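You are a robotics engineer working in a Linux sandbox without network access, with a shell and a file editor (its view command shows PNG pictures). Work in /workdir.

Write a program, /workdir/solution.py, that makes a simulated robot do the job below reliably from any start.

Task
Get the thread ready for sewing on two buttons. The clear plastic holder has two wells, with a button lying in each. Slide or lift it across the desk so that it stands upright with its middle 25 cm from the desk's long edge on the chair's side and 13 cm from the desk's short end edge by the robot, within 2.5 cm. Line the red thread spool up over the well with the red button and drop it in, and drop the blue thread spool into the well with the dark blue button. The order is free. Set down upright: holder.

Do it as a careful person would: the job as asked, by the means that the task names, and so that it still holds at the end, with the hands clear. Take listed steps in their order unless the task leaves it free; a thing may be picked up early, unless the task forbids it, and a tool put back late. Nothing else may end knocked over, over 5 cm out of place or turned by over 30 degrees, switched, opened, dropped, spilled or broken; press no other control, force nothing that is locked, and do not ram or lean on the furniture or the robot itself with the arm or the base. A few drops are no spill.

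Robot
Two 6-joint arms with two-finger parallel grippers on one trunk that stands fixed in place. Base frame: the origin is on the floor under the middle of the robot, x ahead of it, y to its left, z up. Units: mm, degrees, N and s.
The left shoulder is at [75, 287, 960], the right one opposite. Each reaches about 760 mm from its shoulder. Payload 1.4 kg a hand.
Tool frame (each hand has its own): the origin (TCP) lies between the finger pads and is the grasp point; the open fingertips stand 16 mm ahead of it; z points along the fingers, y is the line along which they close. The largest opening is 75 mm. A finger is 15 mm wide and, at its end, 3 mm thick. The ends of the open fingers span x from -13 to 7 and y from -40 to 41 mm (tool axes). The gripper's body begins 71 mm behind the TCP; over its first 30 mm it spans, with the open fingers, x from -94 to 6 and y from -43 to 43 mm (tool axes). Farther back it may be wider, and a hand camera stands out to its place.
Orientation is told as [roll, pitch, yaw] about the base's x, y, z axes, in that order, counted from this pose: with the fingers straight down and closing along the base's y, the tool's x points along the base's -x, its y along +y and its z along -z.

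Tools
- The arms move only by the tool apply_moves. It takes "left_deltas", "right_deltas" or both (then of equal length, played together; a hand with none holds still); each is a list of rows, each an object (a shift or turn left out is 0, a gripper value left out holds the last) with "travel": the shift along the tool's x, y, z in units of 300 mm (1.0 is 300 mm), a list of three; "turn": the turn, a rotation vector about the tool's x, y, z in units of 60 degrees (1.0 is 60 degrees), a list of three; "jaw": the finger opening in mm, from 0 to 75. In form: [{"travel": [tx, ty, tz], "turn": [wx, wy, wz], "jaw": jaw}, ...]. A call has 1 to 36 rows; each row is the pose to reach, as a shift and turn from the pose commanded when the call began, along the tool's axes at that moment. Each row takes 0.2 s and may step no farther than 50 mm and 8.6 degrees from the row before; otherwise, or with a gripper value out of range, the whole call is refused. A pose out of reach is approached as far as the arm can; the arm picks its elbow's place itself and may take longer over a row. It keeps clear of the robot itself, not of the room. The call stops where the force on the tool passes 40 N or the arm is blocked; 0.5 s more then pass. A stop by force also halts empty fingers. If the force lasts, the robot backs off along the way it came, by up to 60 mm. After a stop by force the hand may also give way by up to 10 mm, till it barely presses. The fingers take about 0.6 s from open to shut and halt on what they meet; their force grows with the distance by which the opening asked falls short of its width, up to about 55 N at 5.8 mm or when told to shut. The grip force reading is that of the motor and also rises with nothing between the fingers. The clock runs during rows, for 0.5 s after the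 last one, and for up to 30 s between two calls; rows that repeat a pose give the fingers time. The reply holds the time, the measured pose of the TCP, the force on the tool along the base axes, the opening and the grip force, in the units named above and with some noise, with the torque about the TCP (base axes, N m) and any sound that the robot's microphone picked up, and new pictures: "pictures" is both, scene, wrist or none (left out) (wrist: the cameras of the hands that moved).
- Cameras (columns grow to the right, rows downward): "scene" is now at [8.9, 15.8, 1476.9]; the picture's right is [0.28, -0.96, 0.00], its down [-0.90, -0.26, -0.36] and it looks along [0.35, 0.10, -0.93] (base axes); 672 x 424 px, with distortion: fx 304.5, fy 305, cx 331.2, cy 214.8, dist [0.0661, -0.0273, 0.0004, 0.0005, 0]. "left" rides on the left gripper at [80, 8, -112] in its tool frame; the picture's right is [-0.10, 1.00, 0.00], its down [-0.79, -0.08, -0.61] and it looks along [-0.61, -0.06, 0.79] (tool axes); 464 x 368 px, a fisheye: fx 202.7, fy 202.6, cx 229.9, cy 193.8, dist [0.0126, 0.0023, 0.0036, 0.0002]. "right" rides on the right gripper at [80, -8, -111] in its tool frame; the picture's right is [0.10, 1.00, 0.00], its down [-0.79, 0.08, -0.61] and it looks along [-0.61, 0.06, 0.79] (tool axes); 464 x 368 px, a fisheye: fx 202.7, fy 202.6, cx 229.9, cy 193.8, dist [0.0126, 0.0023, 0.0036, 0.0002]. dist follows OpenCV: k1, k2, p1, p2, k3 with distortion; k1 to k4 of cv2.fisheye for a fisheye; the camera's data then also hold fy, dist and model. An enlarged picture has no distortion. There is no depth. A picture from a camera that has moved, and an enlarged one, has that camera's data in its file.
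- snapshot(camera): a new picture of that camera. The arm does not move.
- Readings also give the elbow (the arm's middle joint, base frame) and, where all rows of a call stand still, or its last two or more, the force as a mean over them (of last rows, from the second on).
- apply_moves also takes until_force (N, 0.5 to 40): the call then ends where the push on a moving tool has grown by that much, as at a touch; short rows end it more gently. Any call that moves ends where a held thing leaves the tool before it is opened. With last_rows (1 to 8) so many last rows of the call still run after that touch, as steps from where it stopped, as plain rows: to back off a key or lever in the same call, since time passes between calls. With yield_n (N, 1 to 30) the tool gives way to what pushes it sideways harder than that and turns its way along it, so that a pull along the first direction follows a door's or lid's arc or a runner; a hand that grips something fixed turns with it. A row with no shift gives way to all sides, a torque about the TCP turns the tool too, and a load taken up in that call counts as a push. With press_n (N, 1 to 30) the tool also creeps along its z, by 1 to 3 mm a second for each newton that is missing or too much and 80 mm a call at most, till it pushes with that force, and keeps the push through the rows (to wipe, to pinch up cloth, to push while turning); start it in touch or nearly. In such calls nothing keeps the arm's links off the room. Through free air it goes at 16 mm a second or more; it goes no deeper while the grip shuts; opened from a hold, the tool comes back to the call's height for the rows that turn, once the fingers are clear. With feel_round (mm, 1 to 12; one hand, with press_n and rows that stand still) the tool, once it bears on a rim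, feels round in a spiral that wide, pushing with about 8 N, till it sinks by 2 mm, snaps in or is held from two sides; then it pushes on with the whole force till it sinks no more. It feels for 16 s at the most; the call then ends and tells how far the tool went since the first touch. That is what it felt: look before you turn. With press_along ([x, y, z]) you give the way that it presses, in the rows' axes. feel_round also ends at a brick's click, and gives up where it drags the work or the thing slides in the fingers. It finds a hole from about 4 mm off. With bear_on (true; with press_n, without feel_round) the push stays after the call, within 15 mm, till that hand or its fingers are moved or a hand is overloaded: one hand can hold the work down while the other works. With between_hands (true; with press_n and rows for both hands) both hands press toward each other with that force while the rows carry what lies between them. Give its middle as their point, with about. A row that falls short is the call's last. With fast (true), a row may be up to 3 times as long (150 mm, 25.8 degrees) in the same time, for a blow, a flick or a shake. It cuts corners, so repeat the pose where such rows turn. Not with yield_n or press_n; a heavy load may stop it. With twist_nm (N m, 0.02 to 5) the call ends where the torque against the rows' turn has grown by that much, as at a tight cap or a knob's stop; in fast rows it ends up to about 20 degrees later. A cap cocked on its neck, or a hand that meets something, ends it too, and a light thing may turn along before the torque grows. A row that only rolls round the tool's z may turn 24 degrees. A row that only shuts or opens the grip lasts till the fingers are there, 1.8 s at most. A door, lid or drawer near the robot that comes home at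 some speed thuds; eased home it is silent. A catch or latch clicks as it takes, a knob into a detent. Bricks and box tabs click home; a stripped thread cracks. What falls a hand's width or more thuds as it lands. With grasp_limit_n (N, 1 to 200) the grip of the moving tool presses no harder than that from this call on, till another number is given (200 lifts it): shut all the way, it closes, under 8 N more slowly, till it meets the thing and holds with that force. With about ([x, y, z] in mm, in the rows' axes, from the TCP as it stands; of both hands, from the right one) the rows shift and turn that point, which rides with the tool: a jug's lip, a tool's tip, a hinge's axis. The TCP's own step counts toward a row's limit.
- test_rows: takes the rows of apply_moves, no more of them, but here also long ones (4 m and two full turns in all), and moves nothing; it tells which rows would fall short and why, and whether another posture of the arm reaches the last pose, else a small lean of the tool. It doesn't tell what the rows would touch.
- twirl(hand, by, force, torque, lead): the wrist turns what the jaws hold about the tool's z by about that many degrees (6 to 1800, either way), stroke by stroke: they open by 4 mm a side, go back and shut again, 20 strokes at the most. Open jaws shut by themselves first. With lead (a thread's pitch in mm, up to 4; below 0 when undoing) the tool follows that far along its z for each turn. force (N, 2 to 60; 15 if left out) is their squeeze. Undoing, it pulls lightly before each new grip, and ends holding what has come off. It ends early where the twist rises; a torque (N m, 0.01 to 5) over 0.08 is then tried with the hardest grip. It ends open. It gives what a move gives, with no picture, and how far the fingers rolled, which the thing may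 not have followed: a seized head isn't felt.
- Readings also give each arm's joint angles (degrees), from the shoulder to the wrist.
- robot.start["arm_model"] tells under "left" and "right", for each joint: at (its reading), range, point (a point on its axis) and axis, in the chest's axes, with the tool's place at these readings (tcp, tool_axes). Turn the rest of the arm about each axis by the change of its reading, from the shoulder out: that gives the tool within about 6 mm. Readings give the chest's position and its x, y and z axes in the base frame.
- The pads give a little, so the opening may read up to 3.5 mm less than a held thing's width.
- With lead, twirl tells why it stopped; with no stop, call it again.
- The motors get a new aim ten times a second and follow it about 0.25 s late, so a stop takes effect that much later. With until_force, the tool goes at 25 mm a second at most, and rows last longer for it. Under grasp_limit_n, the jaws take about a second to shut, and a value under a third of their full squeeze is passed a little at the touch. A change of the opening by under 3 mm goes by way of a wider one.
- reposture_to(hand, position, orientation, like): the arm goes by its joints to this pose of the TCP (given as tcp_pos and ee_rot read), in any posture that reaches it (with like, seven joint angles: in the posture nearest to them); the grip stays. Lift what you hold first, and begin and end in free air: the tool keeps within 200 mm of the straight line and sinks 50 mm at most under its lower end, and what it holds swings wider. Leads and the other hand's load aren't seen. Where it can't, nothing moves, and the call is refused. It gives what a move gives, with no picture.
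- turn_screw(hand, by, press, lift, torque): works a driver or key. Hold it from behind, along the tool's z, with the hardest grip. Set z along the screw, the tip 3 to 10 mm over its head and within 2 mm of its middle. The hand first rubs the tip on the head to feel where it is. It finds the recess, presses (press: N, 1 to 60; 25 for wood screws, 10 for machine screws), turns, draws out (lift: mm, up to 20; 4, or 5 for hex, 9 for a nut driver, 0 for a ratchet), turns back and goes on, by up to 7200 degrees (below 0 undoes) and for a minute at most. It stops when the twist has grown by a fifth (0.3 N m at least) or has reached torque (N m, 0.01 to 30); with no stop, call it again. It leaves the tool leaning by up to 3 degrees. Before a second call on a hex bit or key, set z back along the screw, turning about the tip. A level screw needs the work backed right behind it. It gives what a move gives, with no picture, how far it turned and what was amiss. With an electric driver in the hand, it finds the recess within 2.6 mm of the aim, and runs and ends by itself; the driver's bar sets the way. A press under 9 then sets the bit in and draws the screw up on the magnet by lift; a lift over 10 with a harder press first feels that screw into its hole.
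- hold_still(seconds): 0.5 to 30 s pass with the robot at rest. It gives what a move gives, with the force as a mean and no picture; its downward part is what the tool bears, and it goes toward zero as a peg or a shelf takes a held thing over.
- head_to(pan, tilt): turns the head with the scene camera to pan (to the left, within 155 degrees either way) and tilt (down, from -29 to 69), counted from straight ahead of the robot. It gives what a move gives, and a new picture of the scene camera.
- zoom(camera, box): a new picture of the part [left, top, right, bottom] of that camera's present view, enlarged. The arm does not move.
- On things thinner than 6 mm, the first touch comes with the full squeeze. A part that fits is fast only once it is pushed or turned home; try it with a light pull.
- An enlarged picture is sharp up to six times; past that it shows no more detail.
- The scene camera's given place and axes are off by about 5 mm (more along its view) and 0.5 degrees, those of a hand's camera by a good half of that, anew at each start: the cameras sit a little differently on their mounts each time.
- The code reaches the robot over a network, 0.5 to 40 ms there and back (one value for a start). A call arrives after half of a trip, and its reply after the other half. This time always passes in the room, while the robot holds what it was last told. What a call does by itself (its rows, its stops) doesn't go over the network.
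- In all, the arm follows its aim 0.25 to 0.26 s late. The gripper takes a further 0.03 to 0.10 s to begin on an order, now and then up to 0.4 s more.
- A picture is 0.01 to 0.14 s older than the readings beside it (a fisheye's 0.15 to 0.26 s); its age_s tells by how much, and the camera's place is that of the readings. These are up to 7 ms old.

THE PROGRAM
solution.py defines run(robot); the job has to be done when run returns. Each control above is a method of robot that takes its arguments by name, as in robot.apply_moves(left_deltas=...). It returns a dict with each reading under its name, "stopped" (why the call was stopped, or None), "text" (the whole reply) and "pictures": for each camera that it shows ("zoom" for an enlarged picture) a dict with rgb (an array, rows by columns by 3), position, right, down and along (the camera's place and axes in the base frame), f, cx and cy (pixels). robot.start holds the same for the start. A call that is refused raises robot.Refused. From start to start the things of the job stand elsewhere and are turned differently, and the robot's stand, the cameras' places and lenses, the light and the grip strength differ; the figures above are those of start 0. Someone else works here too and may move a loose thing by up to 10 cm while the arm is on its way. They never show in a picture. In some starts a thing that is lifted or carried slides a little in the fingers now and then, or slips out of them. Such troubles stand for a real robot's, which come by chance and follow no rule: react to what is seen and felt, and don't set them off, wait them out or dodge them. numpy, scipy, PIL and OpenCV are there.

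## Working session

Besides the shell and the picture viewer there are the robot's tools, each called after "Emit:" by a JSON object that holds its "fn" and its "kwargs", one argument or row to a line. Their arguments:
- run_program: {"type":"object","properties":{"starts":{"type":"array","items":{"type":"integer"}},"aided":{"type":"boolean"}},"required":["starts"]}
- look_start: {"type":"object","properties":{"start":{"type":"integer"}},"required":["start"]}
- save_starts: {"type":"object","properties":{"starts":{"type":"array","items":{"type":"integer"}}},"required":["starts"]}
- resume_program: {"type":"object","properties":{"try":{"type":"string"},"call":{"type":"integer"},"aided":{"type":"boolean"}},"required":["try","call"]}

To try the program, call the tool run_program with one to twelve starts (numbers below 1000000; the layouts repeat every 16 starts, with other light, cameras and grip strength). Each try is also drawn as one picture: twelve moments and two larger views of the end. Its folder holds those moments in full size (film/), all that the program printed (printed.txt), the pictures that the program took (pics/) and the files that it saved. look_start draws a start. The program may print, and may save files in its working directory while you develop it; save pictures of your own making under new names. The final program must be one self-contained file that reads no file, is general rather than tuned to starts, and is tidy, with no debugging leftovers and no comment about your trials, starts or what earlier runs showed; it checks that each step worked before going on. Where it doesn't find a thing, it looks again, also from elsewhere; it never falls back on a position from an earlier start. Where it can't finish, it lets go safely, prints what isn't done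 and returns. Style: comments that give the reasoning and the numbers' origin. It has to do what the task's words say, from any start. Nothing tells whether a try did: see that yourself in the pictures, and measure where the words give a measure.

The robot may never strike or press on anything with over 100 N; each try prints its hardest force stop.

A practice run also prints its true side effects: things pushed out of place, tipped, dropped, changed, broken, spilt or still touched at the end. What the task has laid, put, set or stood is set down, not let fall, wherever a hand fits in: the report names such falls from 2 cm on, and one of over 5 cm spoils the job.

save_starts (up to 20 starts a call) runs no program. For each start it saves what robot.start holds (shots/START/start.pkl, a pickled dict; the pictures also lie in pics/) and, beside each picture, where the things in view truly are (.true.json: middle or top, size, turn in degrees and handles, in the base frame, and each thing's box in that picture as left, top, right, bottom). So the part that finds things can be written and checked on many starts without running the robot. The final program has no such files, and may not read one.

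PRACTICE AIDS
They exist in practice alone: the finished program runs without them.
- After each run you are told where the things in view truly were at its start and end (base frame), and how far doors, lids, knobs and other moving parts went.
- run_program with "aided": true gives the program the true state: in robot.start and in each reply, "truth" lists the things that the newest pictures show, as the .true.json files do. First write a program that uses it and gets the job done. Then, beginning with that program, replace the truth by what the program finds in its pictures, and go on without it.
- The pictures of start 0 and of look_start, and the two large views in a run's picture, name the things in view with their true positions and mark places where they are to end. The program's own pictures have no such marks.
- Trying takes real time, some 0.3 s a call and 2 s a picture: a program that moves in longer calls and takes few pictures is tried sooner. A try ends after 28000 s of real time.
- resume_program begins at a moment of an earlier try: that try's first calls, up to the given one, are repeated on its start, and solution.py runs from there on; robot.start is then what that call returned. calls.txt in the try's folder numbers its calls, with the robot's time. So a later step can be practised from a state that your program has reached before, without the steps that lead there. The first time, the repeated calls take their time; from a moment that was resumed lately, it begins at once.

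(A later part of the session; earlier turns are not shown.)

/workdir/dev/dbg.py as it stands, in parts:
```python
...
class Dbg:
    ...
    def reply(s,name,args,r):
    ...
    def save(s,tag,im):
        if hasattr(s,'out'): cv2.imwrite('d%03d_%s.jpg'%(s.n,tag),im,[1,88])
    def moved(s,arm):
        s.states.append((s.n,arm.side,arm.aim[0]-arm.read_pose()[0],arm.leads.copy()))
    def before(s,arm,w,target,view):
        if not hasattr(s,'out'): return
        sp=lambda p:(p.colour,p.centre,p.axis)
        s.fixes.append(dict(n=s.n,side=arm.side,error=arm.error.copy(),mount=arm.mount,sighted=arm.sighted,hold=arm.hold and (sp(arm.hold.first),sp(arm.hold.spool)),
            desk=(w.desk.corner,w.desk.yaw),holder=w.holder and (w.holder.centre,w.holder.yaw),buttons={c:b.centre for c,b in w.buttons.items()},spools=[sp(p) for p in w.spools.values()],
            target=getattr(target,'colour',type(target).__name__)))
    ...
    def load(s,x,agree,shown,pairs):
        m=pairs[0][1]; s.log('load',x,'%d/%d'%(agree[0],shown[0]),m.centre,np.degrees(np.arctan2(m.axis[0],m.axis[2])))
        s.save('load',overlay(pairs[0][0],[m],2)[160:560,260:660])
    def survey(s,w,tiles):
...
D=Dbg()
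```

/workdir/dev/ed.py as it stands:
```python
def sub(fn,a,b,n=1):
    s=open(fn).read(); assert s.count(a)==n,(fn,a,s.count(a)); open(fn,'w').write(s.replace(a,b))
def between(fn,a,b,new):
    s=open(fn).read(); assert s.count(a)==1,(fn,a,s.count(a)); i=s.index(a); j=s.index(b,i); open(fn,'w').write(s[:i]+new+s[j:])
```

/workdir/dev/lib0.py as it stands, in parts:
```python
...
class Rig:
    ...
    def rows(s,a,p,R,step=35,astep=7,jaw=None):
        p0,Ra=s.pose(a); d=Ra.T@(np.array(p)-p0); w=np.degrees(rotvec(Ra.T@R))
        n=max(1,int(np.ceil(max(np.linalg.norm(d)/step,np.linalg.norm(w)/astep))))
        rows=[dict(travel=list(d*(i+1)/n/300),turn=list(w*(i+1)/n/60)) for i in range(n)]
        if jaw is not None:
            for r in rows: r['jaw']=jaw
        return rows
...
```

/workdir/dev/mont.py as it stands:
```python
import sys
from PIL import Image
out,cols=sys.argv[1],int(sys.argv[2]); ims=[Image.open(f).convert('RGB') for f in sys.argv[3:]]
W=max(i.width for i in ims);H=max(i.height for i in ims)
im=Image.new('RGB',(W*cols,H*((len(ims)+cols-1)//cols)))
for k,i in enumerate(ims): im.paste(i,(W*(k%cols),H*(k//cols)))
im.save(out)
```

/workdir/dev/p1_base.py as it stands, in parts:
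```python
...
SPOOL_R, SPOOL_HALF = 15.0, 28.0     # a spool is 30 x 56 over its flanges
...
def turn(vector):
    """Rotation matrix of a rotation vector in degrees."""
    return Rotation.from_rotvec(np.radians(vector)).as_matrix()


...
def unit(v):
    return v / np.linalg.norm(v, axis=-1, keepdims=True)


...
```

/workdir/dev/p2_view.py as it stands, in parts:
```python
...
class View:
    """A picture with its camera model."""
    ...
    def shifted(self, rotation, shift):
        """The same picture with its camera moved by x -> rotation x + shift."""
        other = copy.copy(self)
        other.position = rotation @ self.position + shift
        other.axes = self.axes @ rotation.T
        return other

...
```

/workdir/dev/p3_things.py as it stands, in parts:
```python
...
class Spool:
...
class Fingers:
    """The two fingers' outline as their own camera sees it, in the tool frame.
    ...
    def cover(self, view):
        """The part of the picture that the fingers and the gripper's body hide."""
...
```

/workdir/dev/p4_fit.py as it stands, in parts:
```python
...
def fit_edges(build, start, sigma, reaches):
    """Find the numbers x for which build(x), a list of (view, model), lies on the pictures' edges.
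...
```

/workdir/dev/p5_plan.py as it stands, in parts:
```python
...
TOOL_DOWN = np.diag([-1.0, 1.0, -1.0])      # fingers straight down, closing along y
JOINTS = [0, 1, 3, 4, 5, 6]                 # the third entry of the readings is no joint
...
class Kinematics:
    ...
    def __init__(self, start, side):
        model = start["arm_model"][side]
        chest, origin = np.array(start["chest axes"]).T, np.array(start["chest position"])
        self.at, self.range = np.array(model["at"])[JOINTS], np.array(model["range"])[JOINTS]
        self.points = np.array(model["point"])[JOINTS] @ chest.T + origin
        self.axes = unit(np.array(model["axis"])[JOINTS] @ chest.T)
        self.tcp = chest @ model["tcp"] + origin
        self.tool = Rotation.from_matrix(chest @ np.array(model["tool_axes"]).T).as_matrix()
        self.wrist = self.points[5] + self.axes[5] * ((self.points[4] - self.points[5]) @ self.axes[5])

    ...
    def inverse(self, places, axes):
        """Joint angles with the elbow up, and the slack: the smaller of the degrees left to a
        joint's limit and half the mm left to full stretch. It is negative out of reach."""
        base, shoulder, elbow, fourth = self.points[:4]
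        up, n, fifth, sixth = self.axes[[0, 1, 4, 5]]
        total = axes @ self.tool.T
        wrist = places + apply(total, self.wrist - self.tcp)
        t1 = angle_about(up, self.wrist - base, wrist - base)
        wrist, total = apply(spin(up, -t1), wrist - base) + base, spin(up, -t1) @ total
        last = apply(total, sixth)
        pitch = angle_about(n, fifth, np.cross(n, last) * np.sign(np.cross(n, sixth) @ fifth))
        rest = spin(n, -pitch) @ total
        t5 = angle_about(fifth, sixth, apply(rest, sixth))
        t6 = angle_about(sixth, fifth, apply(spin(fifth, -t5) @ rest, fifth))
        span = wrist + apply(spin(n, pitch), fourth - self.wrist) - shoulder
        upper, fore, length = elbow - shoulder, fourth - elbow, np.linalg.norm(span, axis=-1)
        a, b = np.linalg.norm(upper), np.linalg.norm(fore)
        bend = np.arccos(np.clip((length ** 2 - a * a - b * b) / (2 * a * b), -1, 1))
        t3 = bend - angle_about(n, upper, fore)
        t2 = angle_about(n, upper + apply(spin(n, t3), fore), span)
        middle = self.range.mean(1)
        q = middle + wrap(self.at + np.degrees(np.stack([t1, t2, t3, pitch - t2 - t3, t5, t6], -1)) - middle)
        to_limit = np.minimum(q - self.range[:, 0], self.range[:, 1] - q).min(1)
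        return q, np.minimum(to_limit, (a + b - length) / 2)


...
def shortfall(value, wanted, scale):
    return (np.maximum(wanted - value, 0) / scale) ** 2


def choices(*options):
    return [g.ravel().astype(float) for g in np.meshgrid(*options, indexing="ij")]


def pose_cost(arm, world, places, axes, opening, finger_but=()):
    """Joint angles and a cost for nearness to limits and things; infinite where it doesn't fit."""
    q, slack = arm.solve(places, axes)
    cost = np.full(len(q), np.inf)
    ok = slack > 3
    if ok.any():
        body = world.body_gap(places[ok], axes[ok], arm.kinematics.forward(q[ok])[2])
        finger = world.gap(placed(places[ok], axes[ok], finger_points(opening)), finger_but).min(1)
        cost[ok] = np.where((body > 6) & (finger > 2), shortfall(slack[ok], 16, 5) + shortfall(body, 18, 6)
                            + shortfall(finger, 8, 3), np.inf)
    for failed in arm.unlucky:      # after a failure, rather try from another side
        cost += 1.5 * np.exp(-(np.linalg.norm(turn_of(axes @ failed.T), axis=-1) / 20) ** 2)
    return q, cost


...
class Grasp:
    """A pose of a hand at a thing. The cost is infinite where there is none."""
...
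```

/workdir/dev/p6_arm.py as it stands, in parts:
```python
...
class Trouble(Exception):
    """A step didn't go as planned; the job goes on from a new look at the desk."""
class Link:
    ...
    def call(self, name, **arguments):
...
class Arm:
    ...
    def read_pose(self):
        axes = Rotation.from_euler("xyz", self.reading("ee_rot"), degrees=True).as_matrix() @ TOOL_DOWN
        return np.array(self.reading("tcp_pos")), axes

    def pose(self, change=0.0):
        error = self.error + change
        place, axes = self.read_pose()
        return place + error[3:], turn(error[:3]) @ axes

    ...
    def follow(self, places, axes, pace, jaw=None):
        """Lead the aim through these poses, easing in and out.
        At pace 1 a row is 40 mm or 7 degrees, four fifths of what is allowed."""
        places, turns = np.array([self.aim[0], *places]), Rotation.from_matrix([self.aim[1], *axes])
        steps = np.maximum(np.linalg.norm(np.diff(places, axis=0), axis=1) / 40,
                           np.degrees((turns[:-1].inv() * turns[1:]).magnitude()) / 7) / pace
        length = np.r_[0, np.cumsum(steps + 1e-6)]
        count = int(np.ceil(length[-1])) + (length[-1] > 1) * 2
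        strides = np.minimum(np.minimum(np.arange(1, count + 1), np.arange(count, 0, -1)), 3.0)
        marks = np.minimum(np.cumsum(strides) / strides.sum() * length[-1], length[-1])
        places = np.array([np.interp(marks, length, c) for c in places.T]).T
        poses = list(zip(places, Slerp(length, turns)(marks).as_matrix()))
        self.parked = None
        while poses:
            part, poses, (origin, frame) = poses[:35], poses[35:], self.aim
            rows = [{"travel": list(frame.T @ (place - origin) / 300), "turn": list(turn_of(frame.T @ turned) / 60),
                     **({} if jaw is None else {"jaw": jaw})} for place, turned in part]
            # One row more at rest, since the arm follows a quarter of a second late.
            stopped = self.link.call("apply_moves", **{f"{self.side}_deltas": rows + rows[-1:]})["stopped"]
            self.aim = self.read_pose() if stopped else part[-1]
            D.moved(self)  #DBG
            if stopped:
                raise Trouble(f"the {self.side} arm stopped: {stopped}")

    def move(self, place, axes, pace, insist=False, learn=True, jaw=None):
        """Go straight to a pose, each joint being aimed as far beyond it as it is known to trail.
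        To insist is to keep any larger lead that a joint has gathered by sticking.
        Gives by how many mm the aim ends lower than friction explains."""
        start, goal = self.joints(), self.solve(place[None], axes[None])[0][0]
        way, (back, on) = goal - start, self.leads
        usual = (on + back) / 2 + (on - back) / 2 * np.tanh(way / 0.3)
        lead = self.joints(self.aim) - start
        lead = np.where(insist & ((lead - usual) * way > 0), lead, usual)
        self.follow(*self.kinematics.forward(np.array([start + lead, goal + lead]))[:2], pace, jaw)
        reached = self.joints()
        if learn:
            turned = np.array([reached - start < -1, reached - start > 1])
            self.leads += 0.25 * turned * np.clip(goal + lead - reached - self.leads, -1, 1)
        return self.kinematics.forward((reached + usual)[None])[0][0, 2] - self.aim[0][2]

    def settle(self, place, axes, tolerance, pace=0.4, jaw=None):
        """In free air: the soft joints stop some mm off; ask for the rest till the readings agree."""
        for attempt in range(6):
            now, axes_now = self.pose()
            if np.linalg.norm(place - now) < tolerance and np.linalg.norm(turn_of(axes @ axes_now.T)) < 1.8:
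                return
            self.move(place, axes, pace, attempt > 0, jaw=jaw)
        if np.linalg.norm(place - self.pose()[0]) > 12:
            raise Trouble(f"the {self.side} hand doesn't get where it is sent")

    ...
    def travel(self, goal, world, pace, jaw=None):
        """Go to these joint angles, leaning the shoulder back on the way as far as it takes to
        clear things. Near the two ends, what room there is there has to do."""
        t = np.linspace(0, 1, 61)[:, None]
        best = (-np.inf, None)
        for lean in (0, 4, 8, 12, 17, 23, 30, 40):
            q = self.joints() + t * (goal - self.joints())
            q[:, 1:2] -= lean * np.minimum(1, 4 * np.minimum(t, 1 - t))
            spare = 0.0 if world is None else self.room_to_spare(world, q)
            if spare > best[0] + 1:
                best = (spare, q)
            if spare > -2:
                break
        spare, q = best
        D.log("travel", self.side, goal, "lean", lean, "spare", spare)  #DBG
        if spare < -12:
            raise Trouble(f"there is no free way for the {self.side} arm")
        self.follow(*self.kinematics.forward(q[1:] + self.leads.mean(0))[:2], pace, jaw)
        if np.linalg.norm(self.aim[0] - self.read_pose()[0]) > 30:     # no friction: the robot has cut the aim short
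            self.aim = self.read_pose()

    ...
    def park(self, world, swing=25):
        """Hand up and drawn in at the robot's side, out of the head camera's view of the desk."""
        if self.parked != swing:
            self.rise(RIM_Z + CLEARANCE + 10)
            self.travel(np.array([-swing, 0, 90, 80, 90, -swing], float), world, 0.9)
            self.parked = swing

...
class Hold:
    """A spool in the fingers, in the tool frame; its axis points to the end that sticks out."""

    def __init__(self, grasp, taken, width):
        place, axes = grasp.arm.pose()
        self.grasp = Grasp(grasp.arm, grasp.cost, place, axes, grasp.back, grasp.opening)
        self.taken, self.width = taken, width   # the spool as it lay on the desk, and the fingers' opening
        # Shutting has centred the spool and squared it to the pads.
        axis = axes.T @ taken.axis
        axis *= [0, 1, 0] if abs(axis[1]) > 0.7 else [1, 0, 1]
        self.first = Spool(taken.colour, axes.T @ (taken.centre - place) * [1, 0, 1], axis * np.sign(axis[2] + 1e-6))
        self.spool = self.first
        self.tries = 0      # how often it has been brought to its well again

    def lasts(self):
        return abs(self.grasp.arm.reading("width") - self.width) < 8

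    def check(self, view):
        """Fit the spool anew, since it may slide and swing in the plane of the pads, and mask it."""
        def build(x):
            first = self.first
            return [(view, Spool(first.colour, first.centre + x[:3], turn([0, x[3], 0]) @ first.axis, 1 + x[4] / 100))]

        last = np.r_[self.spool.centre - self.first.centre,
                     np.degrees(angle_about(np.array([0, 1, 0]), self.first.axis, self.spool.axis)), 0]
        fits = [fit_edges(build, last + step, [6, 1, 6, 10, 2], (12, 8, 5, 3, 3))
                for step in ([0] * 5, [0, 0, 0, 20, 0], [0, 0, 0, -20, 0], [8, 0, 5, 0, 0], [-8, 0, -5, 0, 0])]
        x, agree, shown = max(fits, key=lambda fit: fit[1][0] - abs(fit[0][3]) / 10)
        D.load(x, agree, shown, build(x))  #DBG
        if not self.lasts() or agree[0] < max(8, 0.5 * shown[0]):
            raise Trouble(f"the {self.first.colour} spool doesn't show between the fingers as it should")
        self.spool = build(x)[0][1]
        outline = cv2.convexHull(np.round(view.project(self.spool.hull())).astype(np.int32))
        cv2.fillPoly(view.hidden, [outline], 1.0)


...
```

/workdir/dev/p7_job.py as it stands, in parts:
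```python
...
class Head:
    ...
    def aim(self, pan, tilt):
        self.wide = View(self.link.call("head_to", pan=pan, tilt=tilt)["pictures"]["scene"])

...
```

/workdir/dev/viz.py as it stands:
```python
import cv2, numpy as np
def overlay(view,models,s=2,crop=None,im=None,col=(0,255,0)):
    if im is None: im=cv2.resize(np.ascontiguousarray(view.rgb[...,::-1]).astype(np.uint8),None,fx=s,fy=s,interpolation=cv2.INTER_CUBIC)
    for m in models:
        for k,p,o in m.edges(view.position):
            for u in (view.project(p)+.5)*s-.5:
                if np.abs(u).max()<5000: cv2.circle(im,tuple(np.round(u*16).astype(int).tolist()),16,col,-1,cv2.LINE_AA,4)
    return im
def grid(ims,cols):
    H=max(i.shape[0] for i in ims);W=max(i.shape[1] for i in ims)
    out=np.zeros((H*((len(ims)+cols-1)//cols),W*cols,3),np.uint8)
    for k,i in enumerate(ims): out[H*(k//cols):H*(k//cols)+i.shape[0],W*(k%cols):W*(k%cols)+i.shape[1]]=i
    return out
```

```bash
cd /workdir/dev && cat p2_view.py p3_things.py; grep -hE " load " ../runs/009_start*/dbg.txt | cut -c1-110
```

```text
from p1_base import *
#--8<--
# ---------------------------------------------------------------- pictures
class View:
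    """A picture with its camera model."""

    def __init__(self, picture):
        self.rgb = picture["rgb"].astype(np.float32)
        self.size = np.array(self.rgb.shape[1::-1])
        self.position = np.array(picture["position"], float)
        axes = np.array([picture["right"], picture["down"], picture["along"]], float)
        self.axes = Rotation.from_matrix(axes).as_matrix()
        self.f = np.array([picture["f"], picture.get("fy", picture["f"])], float)
        self.centre = np.array([picture["cx"], picture["cy"]], float)
        self.dist = picture.get("dist")
        self.fisheye = picture.get("model") == "fisheye"
        self.hidden = np.zeros(self.rgb.shape[:2], np.float32)      # 1 where the own hand is in the way
        self._balance()

    def _bend(self, xy):
        k1, k2, p1, p2, k3 = self.dist
        x, y = xy[..., 0], xy[..., 1]
        r2 = np.minimum(x * x + y * y, 2.5)     # the polynomial only holds inside the picture
        k = 1 + k1 * r2 + k2 * r2 ** 2 + k3 * r2 ** 3
        return np.stack([x * k + 2 * p1 * x * y + p2 * (r2 + 2 * x * x),
                         y * k + p1 * (r2 + 2 * y * y) + 2 * p2 * x * y], -1)

    def _fisheye_gain(self, angle):
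        return 1 + sum(k * angle ** (2 * i + 2) for i, k in enumerate(self.dist))

    def project(self, points):
        c = (np.asarray(points, float) - self.position) @ self.axes.T
        if self.fisheye:
            r = np.maximum(np.hypot(c[..., 0], c[..., 1]), 1e-9)
            angle = np.arctan2(r, c[..., 2])
            xy = c[..., :2] * (angle * self._fisheye_gain(angle) / r)[..., None]
        else:
            xy = c[..., :2] / np.maximum(c[..., 2:], 1e-3)
            if self.dist is not None:
                xy = self._bend(xy)
        return xy * self.f + self.centre

    def rays(self, uv):
        seen = (np.asarray(uv, float) - self.centre) / self.f
        if self.fisheye:
            angle = r = np.maximum(np.linalg.norm(seen, axis=-1, keepdims=True), 1e-9)
            for _ in range(6):
                angle = r / self._fisheye_gain(angle)
            return np.concatenate([seen * np.sin(angle) / r, np.cos(angle)], -1) @ self.axes
        xy = seen
        if self.dist is not None:
            for _ in range(8):
                xy = xy + seen - self._bend(xy)
        return unit(np.concatenate([xy, np.ones_like(xy[..., :1])], -1)) @ self.axes

    def on_level(self, uv, z):
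        """Where the pixels' rays meet the level z."""
        d = self.rays(uv)
        return self.position + d * (z - self.position[2]) / np.minimum(d[..., 2:], -1e-3)

    def inside(self, uv, margin=2.0):
        ok = np.all((uv >= margin) & (uv <= self.size - 1 - margin), -1)
        if self.fisheye:    # the lens's image circle ends at the picture's sides
            ok &= np.linalg.norm(uv - self.centre, axis=-1) < self.size[0] / 2 - 8 - margin
        return ok

    def px_per_mm(self, point):
        side = unit(np.cross(point - self.position, self.axes[1]))
        return float(np.linalg.norm(self.project(point + side) - self.project(point)))

    def shifted(self, rotation, shift):
        """The same picture with its camera moved by x -> rotation x + shift."""
        other = copy.copy(self)
        other.position = rotation @ self.position + shift
        other.axes = self.axes @ rotation.T
        return other

    def _balance(self):
        """Divide out the light: the white desk fills the bright, unclipped part of every view."""
        pixels = self.rgb[::3, ::3].reshape(-1, 3)
        unclipped = pixels[pixels.max(1) < 250]
        pixels = unclipped if len(unclipped) > 0.2 * len(pixels) else pixels
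        grey = pixels.mean(1)
        white = np.median(pixels[grey >= np.percentile(grey, 65)], 0)
        self.tone = self.rgb / np.maximum(white, 1.0)
        r, g, b = np.moveaxis(cv2.GaussianBlur(self.tone, (0, 0), 0.6), -1, 0)
        self.grey = (r + g + b) / 3
        # The excess of a colour is zero on anything grey, in light or in shadow, and mixes
        # linearly at an outline; its share of the brightness tells the colour itself.
        self.excess = {"red": r - np.maximum(g, b), "blue": b - np.maximum(r, g)}
        self.purity = {"red": self.excess["red"] / (r + 0.08), "blue": self.excess["blue"] / (b + 0.08)}
from p2_view import *
#--8<--
# ---------------------------------------------------------------- models of the things
# Each model gives its edges as a camera sees them: (kind, points, points a little farther out).
class Desk:
    """u runs from the long edge toward the wall, v from the end edge toward the machine."""

    def __init__(self, corner, yaw):
        self.corner, self.yaw = at_height(corner, DESK_Z), yaw
        self.axes = np.array([direction(yaw), direction(yaw + 90)])

    def moved(self, step):
        return Desk(self.corner[:2] + step[:2], self.yaw + step[2])

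    def uv(self, points):
        return (np.asarray(points) - self.corner) @ self.axes.T

    def point(self, uv):
        return self.corner + np.asarray(uv) @ self.axes

    def in_work_area(self, points, margin=0.0):
        uv = self.uv(points)
        return np.all((uv > -margin) & (uv < [WALL_U + margin, MACHINE_V + margin]), -1)

    def edges(self, eye):
        long_edge = self.point([(0, v) for v in np.linspace(15, 430, 30)])
        end_edge = self.point([(u, 0) for u in np.linspace(15, 680, 45)])
        return [("desk", long_edge, long_edge - self.axes[0]), ("desk", end_edge, end_edge - self.axes[1])]


class Button:
    def __init__(self, colour, centre):
        self.colour, self.centre = colour, at_height(centre, BUTTON_Z)

    def moved(self, step):
        return Button(self.colour, self.centre[:2] + step[:2])

    def edges(self, eye):
        out = np.array([direction(a) for a in range(0, 360, 18)])
        # The side that faces the camera shows its lower edge, the far side its upper one.
        ring = self.centre + BUTTON_R * out - np.outer(out @ unit(eye - self.centre), 1.5 * UP)
        return [(self.colour, ring, ring + out)]


class Spool:
    def __init__(self, colour, centre, axis, size=1.0):
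        self.colour, self.centre, self.axis = colour, np.array(centre, float), unit(np.array(axis, float))
        self.size = size    # the thread looks a few per cent larger or smaller with the light

    @property
    def standing(self):
        return abs(self.axis[2]) > 0.7

    @property
    def yaw(self):
        return np.degrees(np.arctan2(self.axis[1], self.axis[0]))

    def moved(self, step):
        size = 1 + step[3] / 100 if len(step) > 3 else 1.0
        return Spool(self.colour, self.centre + [step[0], step[1], 0], turn(step[2] * UP) @ self.axis, size)

    def edges(self, eye):
        """The outline of the thread, less what the nearer flange hides."""
        r, sight = THREAD_R[self.colour], (eye - self.centre) / self.size
        along = sight @ self.axis
        off = max(np.linalg.norm(sight - along * self.axis), r + 1)
        front = (sight - along * self.axis) / off
        side = np.cross(self.axis, front)
        angle = np.arccos(r / off) * np.array([-1, -0.6, -0.4, -0.2, 0, 0.2, 0.4, 0.6, 1])
        out = np.outer(np.cos(angle), front) + np.outer(np.sin(angle), side)
        under_flange = np.sqrt(SPOOL_R ** 2 - (r * np.sin(angle)) ** 2) - r * np.cos(angle)
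        ends = [sign * np.maximum(THREAD_HALF - under_flange * max(sign * along - THREAD_HALF, 0) / (off - r), 0)
                for sign in (-1, 1)]
        found = []
        for sign, end in zip((-1, 1), ends):
            arc = self.centre + self.size * (r * out + np.outer(end, self.axis))[1:-1]
            found.append((self.colour, arc, arc + sign * self.axis))
        for i in (0, -1):
            steps = np.linspace(ends[0][i] + 4, ends[1][i] - 4, 9)
            line = self.centre + self.size * (r * out[i] + np.outer(steps, self.axis))
            found.append((self.colour, line, line + out[i]))
        return found

    def hull(self):
        """Points on the two flanges' rims."""
        a = unit(np.cross(self.axis, [1, 0, 0] if self.standing else UP))
        ring = np.array([turn(self.axis * k) @ a for k in range(0, 360, 30)]) * SPOOL_R
        return np.vstack([self.centre + ring + s * SPOOL_HALF * self.axis for s in (-1, 1)])

    def gap(self, points):
        """Distance of points from the spool's body."""
        d = points - self.centre
        along = d @ self.axis
        radial = np.linalg.norm(d - along[..., None] * self.axis, axis=-1)
        return box_gap(np.stack([np.abs(along) - SPOOL_HALF, radial - SPOOL_R], -1))


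class Holder:
    """Its own x runs along the two wells; the origin is the middle of its foot."""
    CORNERS = np.array([(-1, -1), (1, -1), (1, 1), (-1, 1)])
    RIM_HALF = np.array([57.8, 32.0])     # the middle of the rim's top face
    FOOT_HALF = np.array([58.2, 32.2])    # the outline of the walls, whose corners are rounded

    def __init__(self, centre, yaw):
        self.centre, self.yaw = at_height(centre, DESK_Z), yaw
        self.axes = np.array([direction(yaw), direction(yaw + 90), UP])

    def moved(self, step):
        return Holder(self.centre[:2] + step[:2], self.yaw + step[2])

    def local(self, points):
        return (np.asarray(points) - self.centre) @ self.axes.T

    def point(self, local):
        return self.centre + np.asarray(local, float) @ self.axes

    def corners(self):
        foot = np.c_[self.CORNERS * self.FOOT_HALF, np.zeros(4)]
        rim = np.c_[self.CORNERS * self.RIM_HALF, np.full(4, HOLDER_H)]
        return self.point(foot), self.point(rim)

    def edges(self, eye):
        """The rim shows as a thin line; the rest of the outline as a slight step in tint."""
        foot, rim = self.corners()
        normals = [-self.axes[1], self.axes[0], self.axes[1], -self.axes[0]]
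        facing = [(eye - rim[i]) @ normals[i] > 0 for i in range(4)]
        t = np.linspace(0.08, 0.92, 12)[:, None]
        found = []
        for i in range(4):
            j = (i + 1) % 4
            line = rim[i] + t * (rim[j] - rim[i])
            found.append(("rim", line, line + across(line, eye, rim[j] - rim[i])))
            ends = [(foot[i], foot[j])] if facing[i] else []
            ends += [(foot[j], rim[j])] if facing[i] != facing[j] else []
            for a, b in ends:
                line = a + t * (b - a)
                out = across(line, eye, b - a)
                out *= np.sign(out[0] @ (a - self.point([0, 0, HOLDER_H / 2])))
                found.append(("tint", line, line + out))
        return found

    def gap(self, points):
        """Distance of points from the holder taken as a solid box."""
        half = np.array([HOLDER_L, HOLDER_W, HOLDER_H]) / 2
        return box_gap(np.abs(self.local(points) - [0, 0, half[2]]) - half)


class Fingers:
    """The two fingers' outline as their own camera sees it, in the tool frame.

    The tables hold x, the distance out from the pad, and z, read off the hand cameras' pictures."""
    INNER = np.array([(6, 0, 16), (-4.3, 0, 16), (-18.1, 0, 0), (-30.6, 0, -20), (-44.8, 0, -40)])
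    OUTER = np.array([(6, 2.8, 16), (6, 4.7, 6), (6, 6.1, -4), (6, 11.2, -20), (6, 20, -40)])

    def __init__(self, opening):
        self.opening = opening

    def line(self, table, side):
        return (np.asarray(table, float) + [0, self.opening / 2, 0]) * [1, side, 1]

    def edges(self, eye):
        found, t = [], np.linspace(0.15, 0.85, 4)[:, None]
        for side in (-1, 1):
            for table, outward in ((self.INNER, -side), (self.OUTER, side)):
                corners = self.line(table, side)
                for a, b in zip(corners, corners[1:]):
                    found.append(("finger", a + t * (b - a), a + t * (b - a) + [0, outward, 0]))
            tip = self.line(np.linspace(self.INNER[0], self.OUTER[0], 4), side)
            found.append(("finger", tip, tip + UP))
        return found

    def cover(self, view):
        """The part of the picture that the fingers and the gripper's body hide."""
        mask = np.zeros(view.rgb.shape[:2], np.uint8)
        shapes = [self.line([*self.OUTER[::-1], *self.INNER, (-70, 0, -70), (6, 28, -62)], side)
                  for side in (-1, 1)]
        shapes.append([(6, y, -55) for y in range(-70, 71, 20)] + [(6, 70, -170), (6, -70, -170)])
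        for shape in shapes:
            cv2.fillPoly(mask, [np.round(view.project(shape)).astype(np.int32)], 1)
        return cv2.dilate(mask, np.ones((5, 5), np.uint8)).astype(np.float32)


def across(points, eye, tangent):
    return unit(np.cross(points - eye, tangent))


def box_gap(excess):
    """Signed distance from a box, given by how far each coordinate lies beyond its half size."""
    return np.linalg.norm(np.maximum(excess, 0), axis=-1) + np.minimum(excess.max(-1), 0)
 53 102.2 load [-0.   0.3 -0.5 -1.1  0.2] 17/17 [1.5 0.3 7.5] 57.34
 56 110.1 load [ 3.3  0.1  2.6 -3.9 -0. ] 18/19 [ 4.8  0.1 10.7] 54.51
 58 113.1 load [ 3.3 -0.1  2.2 -5.3 -0.1] 19/19 [ 4.8 -0.1 10.2] 53.11
 62 119.0 load [ 3.3 -0.1  2.2 -5.4 -0.1] 19/19 [ 4.7 -0.1 10.3] 52.95
 86 155.8 load [-3.9  0.   2.2  0.3 -0.7] 32/32 [-6.6  0.  12.4] 59.99
 89 163.8 load [-1.4 -0.6  1.1  1.2 -0.6] 16/25 [-4.1 -0.6 11.3] 60.87
 91 166.7 load [-1.  -0.6 -1.2  0.3 -0.2] 13/24 [-3.7 -0.6  9. ] 59.94
 96 173.3 load [-7.3 -0.9 -6.6  1.7 -0.3] 13/24 [-10.1  -0.9   3.6] 61.37
 85 163.1 load [ 0.5 -0.1 -0.7 -0.5  0.1] 19/19 [ 1.9 -0.1  7.6] 57.75
 90 175.6 load [ 2.1 -1.1 -1.5 -0.1 -0. ] 18/19 [ 3.5 -1.1  6.8] 58.21
 93 182.3 load [ 2.3 -0.9 -1.8 -0.8  0.1] 18/19 [ 3.7 -0.9  6.5] 57.49
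 97 190.5 load [ 2.4 -1.1 -2.1 -0.3  0.1] 18/19 [ 3.8 -1.1  6.3] 58.00
158 307.0 load [-1.3 -0.7  2.4  1.5 -0.7] 25/25 [-0.8 -0.7 12.1] 60.17
161 315.3 load [ 1.9  0.1 -0.8  1.7  0.3] 13/21 [2.4 0.1 9. ] 60.39
167 325.1 load [ 2.1 -0.3 -0.9  0.2  0.2] 17/25 [ 2.6 -0.3  8.8] 58.86
173 334.6 load [ 1.8 -0.3 -0.4  1.8  0.1] 15/24 [ 2.3 -0.3  9.3] 60.45
 72 127.0 load [ 1.1 -0.5 -2.  -1.5  0.1] 17/18 [-0.1 -0.5  9.8] 65.03
 75 135.0 load [ 2.2 -0.7 -3.4 -2.   0.3] 14/18 [ 0.9 -0.7  8.4] 64.45
 77 140.5 load [  4.8   0.2 -11.3  -3.1   1.9] 14/17 [3.5 0.2 0.5] 63.35
 82 147.1 load [ 1.8 -0.7 -2.8 -0.6  0.2] 12/18 [ 0.5 -0.7  9. ] 65.87
 87 156.8 load [ 2.1 -0.8 -3.6 -1.3  0.3] 14/18 [ 0.9 -0.8  8.2] 65.19
141 259.8 load [-2.3 -0.5  3.8  1.4 -1. ] 24/24 [-2.6 -0.5 10.9] 58.79
144 268.0 load [ 0.6 -0.9 -2.1  0.6 -0.1] 15/25 [ 0.3 -0.9  5. ] 58.00
148 273.4 load [ 7.7 -0.8  2.3 -0.3 -0. ] 15/27 [ 7.4 -0.8  9.4] 57.13
152 279.9 load [-0.3 -0.5  2.2  4.  -0.6] 16/25 [-0.6 -0.5  9.3] 61.39
 79 136.1 load [ 0.7 -0.5 -0.7 -1.  -0. ] 17/18 [-0.7 -0.5  9.4] 64.85
 82 143.7 load [ 1.8  0.4 -0.5 -2.2  0.3] 11/17 [0.4 0.4 9.6] 63.64
 84 146.8 load [ 4.   0.2 -6.7 -4.5  1.2] 11/17 [2.6 0.2 3.4] 61.36
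 90 157.5 load [ 3.9  0.2 -7.3 -5.   1.3] 14/18 [2.5 0.2 2.8] 60.89
148 258.3 load [-0.8 -0.4  2.2  4.6 -0.5] 26/26 [-0.8 -0.4 12.7] 70.57
151 266.3 load [-0.3  0.8  3.5  0.1 -0.3] 15/26 [-0.4  0.8 14. ] 66.06
155 270.8 load [-0.1  0.7  3.3 -0.3 -0.2] 14/26 [-0.1  0.7 13.8] 65.71
160 278.6 load [ 0.3  0.4  2.  -0.1 -0.1] 12/25 [ 0.2  0.4 12.6] 65.91
167 287.0 load [-1.7 -0.5  3.3  1.6 -0.8] 26/28 [-1.7 -0.5 13.8] 67.53
170 298.7 load [ 0.9 -1.   2.5  3.8 -0.6] 20/26 [ 0.8 -1.  13.1] 69.72
172 301.3 load [-0.3 -0.6  2.2  2.2 -0.5] 19/26 [-0.4 -0.6 12.8] 68.18
177 307.5 load [ 0.2 -0.9  2.3  1.1 -0.6] 19/25 [ 0.1 -0.9 12.9] 67.09
```

```bash
cd /workdir/dev && python3 mont.py /tmp/m.png 3 ../runs/009_start0/d086_load.jpg ../runs/009_start0/d096_load.jpg ../runs/009_start6/d077_load.jpg ../runs/009_start6/d148_load.jpg ../runs/009_start7/d090_load.jpg ../runs/009_start7/d160_load.jpg
```

```text
(no output)
```

View /tmp/m.png

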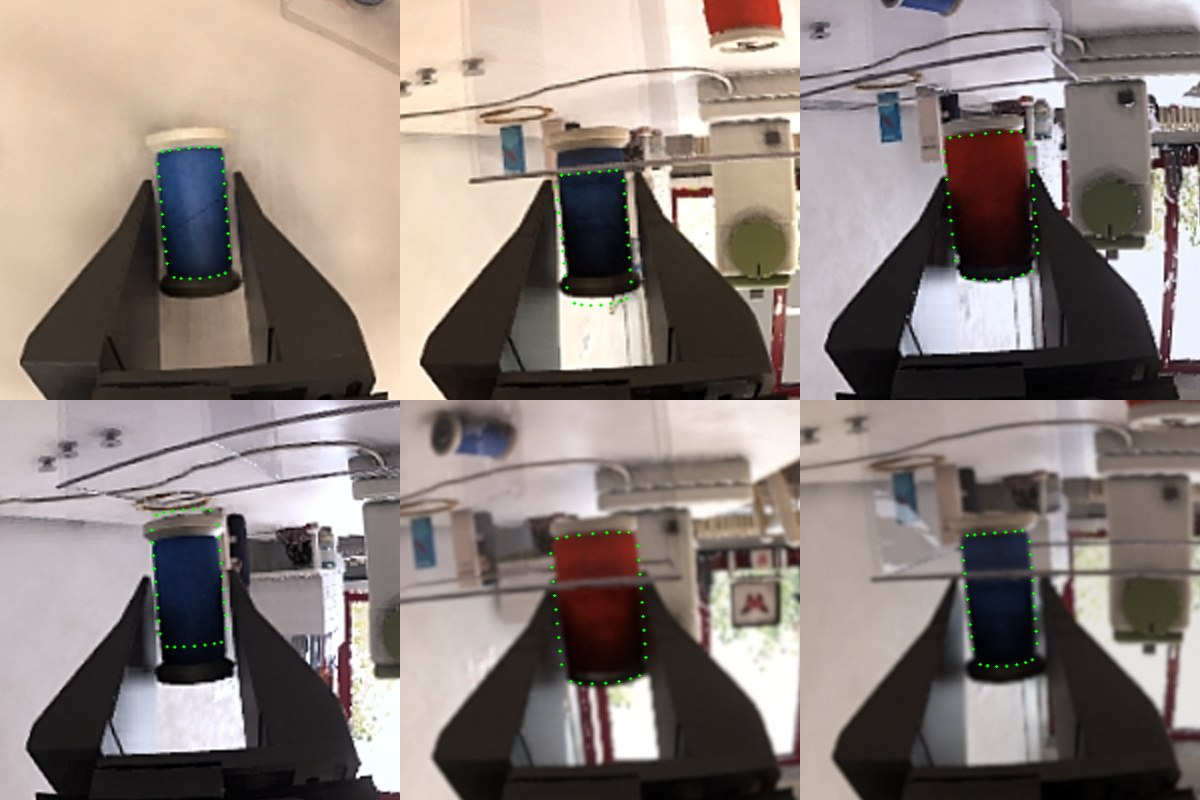

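```bash
cd /workdir/dev && python3 t9.py > /tmp/t9_before.txt 2>&1; cat > /tmp/e.py <<'E'
import sys; sys.path.insert(0,'/workdir/dev')
from ed import *
sub('p5_plan.py','''        self.at, self.range = np.array(model["at"])[JOINTS], np.array(model["range"])[JOINTS]
''','''        self.at, self.range = np.array(model["at"])[JOINTS], np.array(model["range"])[JOINTS]
        self.range[3:] += [10, -10]     # the wrist's readings may be so far off when it meets an end stop
''')
sub('p5_plan.py','''        """Joint angles with the elbow up, and the slack: the smaller of the degrees left to a
        joint's limit and half the mm left to full stretch. It is negative out of reach."""''','''        """Joint angles with the elbow up, and the slack: the smaller of twice the degrees left to a
        joint's limit and half the mm left to full stretch. It is negative out of reach."""''')
sub('p5_plan.py','return q, np.minimum(to_limit, (a + b - length) / 2)','return q, np.minimum(2 * to_limit, (a + b - length) / 2)')
sub('p5_plan.py','shortfall(slack[ok], 16, 5)','shortfall(slack[ok], 18, 4.5)')
sub('p6_arm.py','''            stopped = self.link.call("apply_moves", **{f"{self.side}_deltas": rows + rows[-1:]})["stopped"]
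            self.aim = self.read_pose() if stopped else part[-1]
            D.moved(self)  #DBG
            if stopped:
                raise Trouble(f"the {self.side} arm stopped: {stopped}")
''','''            reply = self.link.call("apply_moves", **{f"{self.side}_deltas": rows + rows[-1:]})
            cut_short = reply["stopped"] or (not poses and "out of reach" in reply["text"]
                                             and np.linalg.norm(part[-1][0] - self.read_pose()[0]) > 15)
            self.aim = self.read_pose() if cut_short else part[-1]
            D.moved(self)  #DBG
            if reply["stopped"]:
                raise Trouble(f"the {self.side} arm stopped: {reply['stopped']}")
''')
sub('p6_arm.py','''        lead = np.where(insist & ((lead - usual) * way > 0), lead, usual)
''','''        lead = np.where(insist & ((lead - usual) * way > 0), np.clip(lead, usual - 6, usual + 6), usual)
''')
sub('p6_arm.py','''        if np.linalg.norm(place - self.pose()[0]) > 12:
''','''        if np.linalg.norm((place - self.pose()[0]) * [1, 1, 0.7]) > 12:
''')
sub('p6_arm.py','''        if np.linalg.norm(self.aim[0] - self.read_pose()[0]) > 30:     # no friction: the robot has cut the aim short
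''','''        if np.linalg.norm(self.aim[0] - self.read_pose()[0]) > 40:     # no friction: the robot has cut the aim short
''')
sub('p6_arm.py','np.array([-swing, 0, 90, 80, 90, -swing], float)','np.array([-swing, 0, 90, 72, 90, -swing], float)')
sub('p3_things.py','''class Holder:
''','''class HeldSpool(Spool):
    """Its axis points to the end that sticks out. The other end lies in the hand's shadow: the
    thread's colour fades out there, but the flange stands black against what is behind it."""

    def edges(self, eye):
        end = self.centre - SPOOL_HALF * self.axis
        along = (eye - end) @ self.axis
        front = unit(eye - end - along * self.axis) * np.sign(along)
        arc = end + SPOOL_R * np.array([turn(self.axis * angle) @ front for angle in range(-45, 46, 15)])
        return super().edges(eye) + [("finger", arc, arc - self.axis)]


class Holder:
''')
between('p6_arm.py','''    def check(self, view):''','''        outline = cv2.convexHull''','''    def check(self, view):
        """Fit the spool anew, since it may slide and swing in the plane of the pads, and mask it."""
        def build(x):
            last = self.spool
            return [(view, HeldSpool(last.colour, last.centre + x[:3], turn([0, x[3], 0]) @ last.axis, 1 + x[4] / 100))]

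        x, agree, shown = fit_edges(build, np.zeros(5), [2, 0.7, 2, 3, 2], (4, 3, 3))
        needed = agree[0] + 3       # the holder's rim crosses the spool and passes for an end of it
        for slide, swing in zip(*choices((0, 10, 20, -8), (0, -25, 25))):
            if agree[0] < 0.8 * shown[0]:
                fit = fit_edges(build, [*(slide * self.spool.axis), swing, 0], [8, 1, 8, 15, 2], (12, 8, 5, 3, 3))
                if fit[1][0] > needed:
                    (x, agree, shown), needed = fit, fit[1][0]
        D.load(x, agree, shown, build(x))  #DBG
        if not self.lasts() or agree[0] < max(8, 0.4 * shown[0]):
            raise Trouble(f"the {self.spool.colour} spool doesn't show between the fingers as it should")
        self.spool = build(x)[0][1]
''')
sub('p6_arm.py','''        self.first = Spool(taken.colour, axes.T @ (taken.centre - place) * [1, 0, 1], axis * np.sign(axis[2] + 1e-6))
        self.spool = self.first
''','''        self.spool = HeldSpool(taken.colour, axes.T @ (taken.centre - place) * [1, 0, 1], axis * np.sign(axis[2] + 1e-6))
''')
sub('p6_arm.py','''    """A spool in the fingers, in the tool frame; its axis points to the end that sticks out."""''','''    """A spool in the fingers, in the tool frame."""''')
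sub('dbg.py','(sp(arm.hold.first),sp(arm.hold.spool))','(sp(arm.hold.spool),sp(arm.hold.spool))')
E
cat ed.py; python3 /tmp/e.py && sed -n '/def check/,/^# ---/p' p6_arm.py; python3 t9.py > /tmp/t9_after.txt 2>&1; tail -16 /tmp/t9_before.txt | cut -c1-220; echo; tail -16 /tmp/t9_after.txt | cut -c1-220
```

```text
def sub(fn,a,b,n=1):
    s=open(fn).read(); assert s.count(a)==n,(fn,a,s.count(a)); open(fn,'w').write(s.replace(a,b))
def between(fn,a,b,new):
    s=open(fn).read(); assert s.count(a)==1,(fn,a,s.count(a)); i=s.index(a); j=s.index(b,i); open(fn,'w').write(s[:i]+new+s[j:])
    def check(self, view):
        """Fit the spool anew, since it may slide and swing in the plane of the pads, and mask it."""
        def build(x):
            last = self.spool
            return [(view, HeldSpool(last.colour, last.centre + x[:3], turn([0, x[3], 0]) @ last.axis, 1 + x[4] / 100))]

        x, agree, shown = fit_edges(build, np.zeros(5), [2, 0.7, 2, 3, 2], (4, 3, 3))
        needed = agree[0] + 3       # the holder's rim crosses the spool and passes for an end of it
        for slide, swing in zip(*choices((0, 10, 20, -8), (0, -25, 25))):
            if agree[0] < 0.8 * shown[0]:
                fit = fit_edges(build, [*(slide * self.spool.axis), swing, 0], [8, 1, 8, 15, 2], (12, 8, 5, 3, 3))
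                if fit[1][0] > needed:
                    (x, agree, shown), needed = fit, fit[1][0]
        D.load(x, agree, shown, build(x))  #DBG
        if not self.lasts() or agree[0] < max(8, 0.4 * shown[0]):
            raise Trouble(f"the {self.spool.colour} spool doesn't show between the fingers as it should")
        self.spool = build(x)[0][1]
        outline = cv2.convexHull(np.round(view.project(self.spool.hull())).astype(np.int32))
        cv2.fillPoly(view.hidden, [outline], 1.0)


# ---------------------------------------------------------------- where the hand truly is
0 l c8.7 h-45 t25 r0 s17 | r c0.3 h45 t20 r0 s38 | red l c1.4 h70 t-32 r0 s34 | red r -- | blue l c3.5 h78 t-24 r-4 s13 | blue r c15.2 h62 t32 r-4 s5 0.8
1 l c17.1 h-45 t55 r0 s18 | r c0.6 h45 t30 r0 s16 0.2
2 l c8.6 h-45 t20 r0 s21 | r c0.4 h45 t25 r0 s55 | red l c2.1 h70 t-24 r-4 s16 | red r -- | blue l c11.4 h86 t-24 r-16 s11 | blue r -- 0.4
3 l c14.3 h-45 t45 r0 s12 | r c0.2 h45 t20 r0 s44 | red l c1.5 h70 t-32 r0 s22 | red r -- | blue l c7.3 h86 t-32 r-8 s11 | blue r -- 0.5
4 l c11.3 h-45 t40 r0 s19 | r c2.4 h45 t40 r0 s19 0.2
5 l -- | r c1.1 h45 t35 r0 s20 0.2
6 l -- | r c8.1 h45 t50 r0 s11 | red l c2.2 h70 t-24 r-4 s15 | red r -- | blue l c16.5 h86 t-32 r-16 s4 | blue r -- 0.4
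7 l c15.0 h-45 t50 r-0 s14 | r c14.9 h45 t55 r0 s8 0.2
8 l -- | r c1.5 h45 t35 r0 s14 0.2
9 l c11.3 h-45 t40 r0 s18 | r c0.4 h45 t25 r0 s20 0.2
10 l c12.8 h-45 t45 r0 s17 | r c0.3 h45 t20 r0 s28 0.2
11 l c8.6 h-45 t20 r0 s30 | r c0.3 h45 t20 r0 s59 0.2
12 l c11.8 h-45 t40 r0 s14 | r c1.9 h45 t35 r0 s13 0.2
13 l -- | r c4.9 h45 t45 r0 s13 0.1
14 l c14.8 h-45 t50 r-0 s18 | r c1.1 h45 t35 r0 s21 0.1
15 l c0.5 h-135 t20 r0 s22 | r c0.4 h45 t20 r0 s63 0.2

0 l c8.8 h-45 t25 r0 s17 | r c0.3 h45 t20 r0 s38 | red l c1.4 h70 t-32 r0 s38 | red r -- | blue l c3.6 h78 t-32 r-8 s18 | blue r c19.7 h62 t32 r-4 s5 0.7
1 l c17.1 h-45 t55 r0 s18 | r c0.9 h45 t30 r0 s16 0.2
2 l c8.6 h-45 t20 r0 s21 | r c0.4 h45 t25 r0 s55 | red l c2.3 h70 t-24 r-4 s16 | red r -- | blue l c13.0 h86 t-24 r-16 s11 | blue r -- 0.6
3 l c14.9 h-45 t50 r-0 s20 | r c0.2 h45 t20 r0 s44 | red l c1.5 h70 t-32 r0 s22 | red r -- | blue l c8.2 h78 t-24 r-16 s15 | blue r -- 0.7
4 l c11.3 h-45 t40 r0 s19 | r c2.4 h45 t40 r0 s19 0.2
5 l -- | r c1.1 h45 t35 r0 s20 0.2
6 l -- | r c9.4 h45 t50 r0 s11 | red l c2.6 h78 t-32 r-4 s23 | red r -- | blue l c21.1 h86 t-32 r-16 s4 | blue r -- 0.6
7 l c15.6 h-45 t50 r-0 s14 | r c17.4 h45 t55 r0 s8 0.2
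8 l -- | r c2.0 h45 t35 r0 s14 0.2
9 l c11.3 h-45 t40 r0 s18 | r c0.4 h45 t25 r0 s20 0.2
10 l c12.8 h-45 t45 r0 s19 | r c0.3 h45 t20 r0 s28 0.2
11 l c8.6 h-45 t20 r0 s30 | r c0.3 h45 t20 r0 s68 0.2
12 l c12.5 h-45 t40 r0 s14 | r c2.4 h45 t40 r0 s22 0.2
13 l -- | r c5.8 h45 t45 r0 s13 0.2
14 l c14.8 h-45 t50 r-0 s18 | r c1.1 h45 t35 r0 s21 0.2
15 l c1.5 h-135 t15 r0 s22 | r c0.4 h45 t20 r0 s84 0.3
```

```bash
cd /workdir/dev && cat > t10.py <<'E'
from p7_job import *
import pickle,sys,time
from viz import overlay,grid
class FA:
    def __init__(s,w): s.w=w
    def reading(s,n): return s.w
ims=[]
for run in sys.argv[1:]:
    R=pickle.load(open(f'../runs/{run}/replies.pkl','rb')); F=pickle.load(open(f'../runs/{run}/states.pkl','rb'))[2]
    cur=None
    for f in F:
        if not f['hold']: cur=None; continue
        name,args,r=R[f['n']-1]; side=f['side']
        rd=[x[2] for x in R[:f['n']] if 'left_tcp_pos' in x[2]][-1]
        def mk(r,rd):
            p=dict(r['pictures'][side]); p['rgb']=cv2.imdecode(p['rgb'],1)
            v=View(p); ax=Rotation.from_euler("xyz",rd[side+"_ee_rot"],degrees=True).as_matrix()@TOOL_DOWN; pl=np.array(rd[side+'_tcp_pos'])
            v=v.shifted(ax.T,-ax.T@pl).shifted(np.eye(3),f['mount']); v.hidden=Fingers(rd[side+'_width']).cover(v); return v
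        if cur is None:
            cur=Hold.__new__(Hold); cur.spool=HeldSpool(*f['hold'][0]); cur.width=rd[side+'_width']; cur.grasp=Grasp(FA(cur.width))
            k=max(i for i in range(f['n']-1) if R[i][0]=='snapshot'); 
            print(run,'first',k+1,end=' '); cur.check(mk(R[k][2],[x[2] for x in R[:k+1] if 'left_tcp_pos' in x[2]][-1]))
        v=mk(r,rd); t=time.time(); print(f['n'],end=' ')
        try: cur.check(v)
        except Trouble as e: print('TROUBLE',e)
        ims.append(overlay(v,[cur.spool],2)[160:560,260:660][::2,::2])
cv2.imwrite('/tmp/m.png',grid(ims,8))
E
python3 - <<'E'
import sys; sys.path.insert(0,'/workdir/dev')
from ed import *
sub('/workdir/dev/dbg.py',"        s.save('load',overlay","        if hasattr(s,'out'): s.save('load',overlay")
E
python3 t10.py 009_start0 009_start2 009_start6 009_start7
```

```text
009_start0 first 53 load [-0.3  0.2  0.5  0.1  0.7] 24/24 [1.1 0.2 8.6] 58.50
56 load [ 2.8 -0.2  4.5 -1.   0.9] 25/27 [ 4.   0.  13.1] 57.46
58 load [-0.  -0.2  0.  -0.2  0.9] 25/26 [ 4.  -0.2 13.1] 57.30
62 load [-0.2  0.   0.1 -0.2  1.1] 26/27 [ 3.8 -0.2 13.2] 57.07
009_start0 first 86 load [-2.2  0.2 -0.2  0.6 -2. ] 38/38 [-4.9  0.2 10.1] 60.24
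89 load [ 0.8 -0.3  0.  -0.5  0.1] 19/33 [-4.  -0.1 10.1] 59.78
91 load [-0.1 -0.4 -0.4 -0.  -0.1] 20/31 [-4.2 -0.5  9.8] 59.78
96 load [ 0.8 -0.2  9.6 19.1 -0.4] 23/38 [-3.3 -0.7 19.3] 78.84
009_start2 first 85 load [-0.  -0.1  0.6  0.   1. ] 25/25 [ 1.3 -0.1  8.9] 58.31
90 load [ 1.  -0.8  0.   0.2  1. ] 25/26 [ 2.3 -0.9  9. ] 58.46
93 load [ 0.4 -0.3 -0.2  0.1  0.9] 25/26 [ 2.7 -1.2  8.7] 58.61
97 load [ 0.  -0.2 -0.3  0.4  0.9] 24/26 [ 2.7 -1.4  8.4] 58.98
009_start2 first 158 load [-0.5 -0.5  0.8  0.2 -1.6] 32/32 [ 0.  -0.5 10.5] 58.88
161 load [ 1.2  0.   1.  -0.3 -0.1] 20/31 [ 1.2 -0.4 11.5] 58.59
167 load [ 0.3 -0.2  0.2  0.2  0.1] 23/32 [ 1.5 -0.6 11.7] 58.74
173 load [-0.3  0.  -0.2  0.4  0.2] 20/31 [ 1.2 -0.6 11.5] 59.17
009_start6 first 72 load [ 0.5 -0.4 -0.7 -0.5  0.9] 24/25 [-0.7 -0.4 11.1] 65.95
75 load [ 0.7 -0.3 -0.8 -0.7  1.1] 20/25 [-0.  -0.7 10.3] 65.26
77 load [ 0.5 -0.3 -0.4 -0.2  0.6] 21/24 [ 0.5 -1.   9.8] 65.04
82 load [-0.3 -0.  -0.3  0.4  0.3] 19/24 [ 0.2 -1.1  9.5] 65.43
87 load [ 0.1 -0.1 -0.1  0.1  0.8] 21/24 [ 0.3 -1.2  9.4] 65.51
009_start6 first 141 load [-0.9 -0.3  1.4  0.2 -2.2] 31/31 [-1.1 -0.3  8.6] 57.64
144 load [-0.1 -0.6  0.1  0.1 -0.4] 21/31 [-1.2 -0.9  8.7] 57.79
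148 load [-0.2 -0.1  0.3  0.2 -0.1] 20/31 [-1.4 -1.   9. ] 57.98
152 load [ 0.4  0.1 -0.1  0.4  0.1] 25/32 [-1.  -0.9  8.9] 58.41
009_start7 first 79 load [ 0.4 -0.4  0.3  0.1  0.6] 24/25 [-1.  -0.4 10.4] 65.97
82 load [ 1.1  0.3  0.9 -0.6  0.2] 18/25 [ 0.1 -0.  11.4] 65.40
84 load [ 0.2  0.3  0.2 -0.3  0.2] 18/24 [ 0.3  0.3 11.5] 65.12
90 load [-0.1 -0.  -0.5  0.1  0.4] 18/25 [ 0.2  0.3 11. ] 65.18
009_start7 first 148 load [-0.6 -0.3  1.1  2.1 -1.7] 34/34 [-0.6 -0.3 11.6] 68.02
151 load [ 0.2  1.   2.  -3.2 -0.3] 22/33 [-0.4  0.7 13.6] 64.85
155 load [ 0.1  0.1 -0.1 -0.1 -0.1] 21/33 [-0.3  0.8 13.5] 64.75
170 load [-0.1 -1.1 -0.4  0.1 -0.9] 21/33 [-0.4 -0.3 13.1] 64.87
172 load [-0.5 -0.3 -0.7  0.2 -0.8] 26/33 [-0.9 -0.6 12.5] 65.06
177 load [ 0.6 -0.3  0.4 -0.2 -0.9] 25/32 [-0.3 -0.9 12.9] 64.90
```

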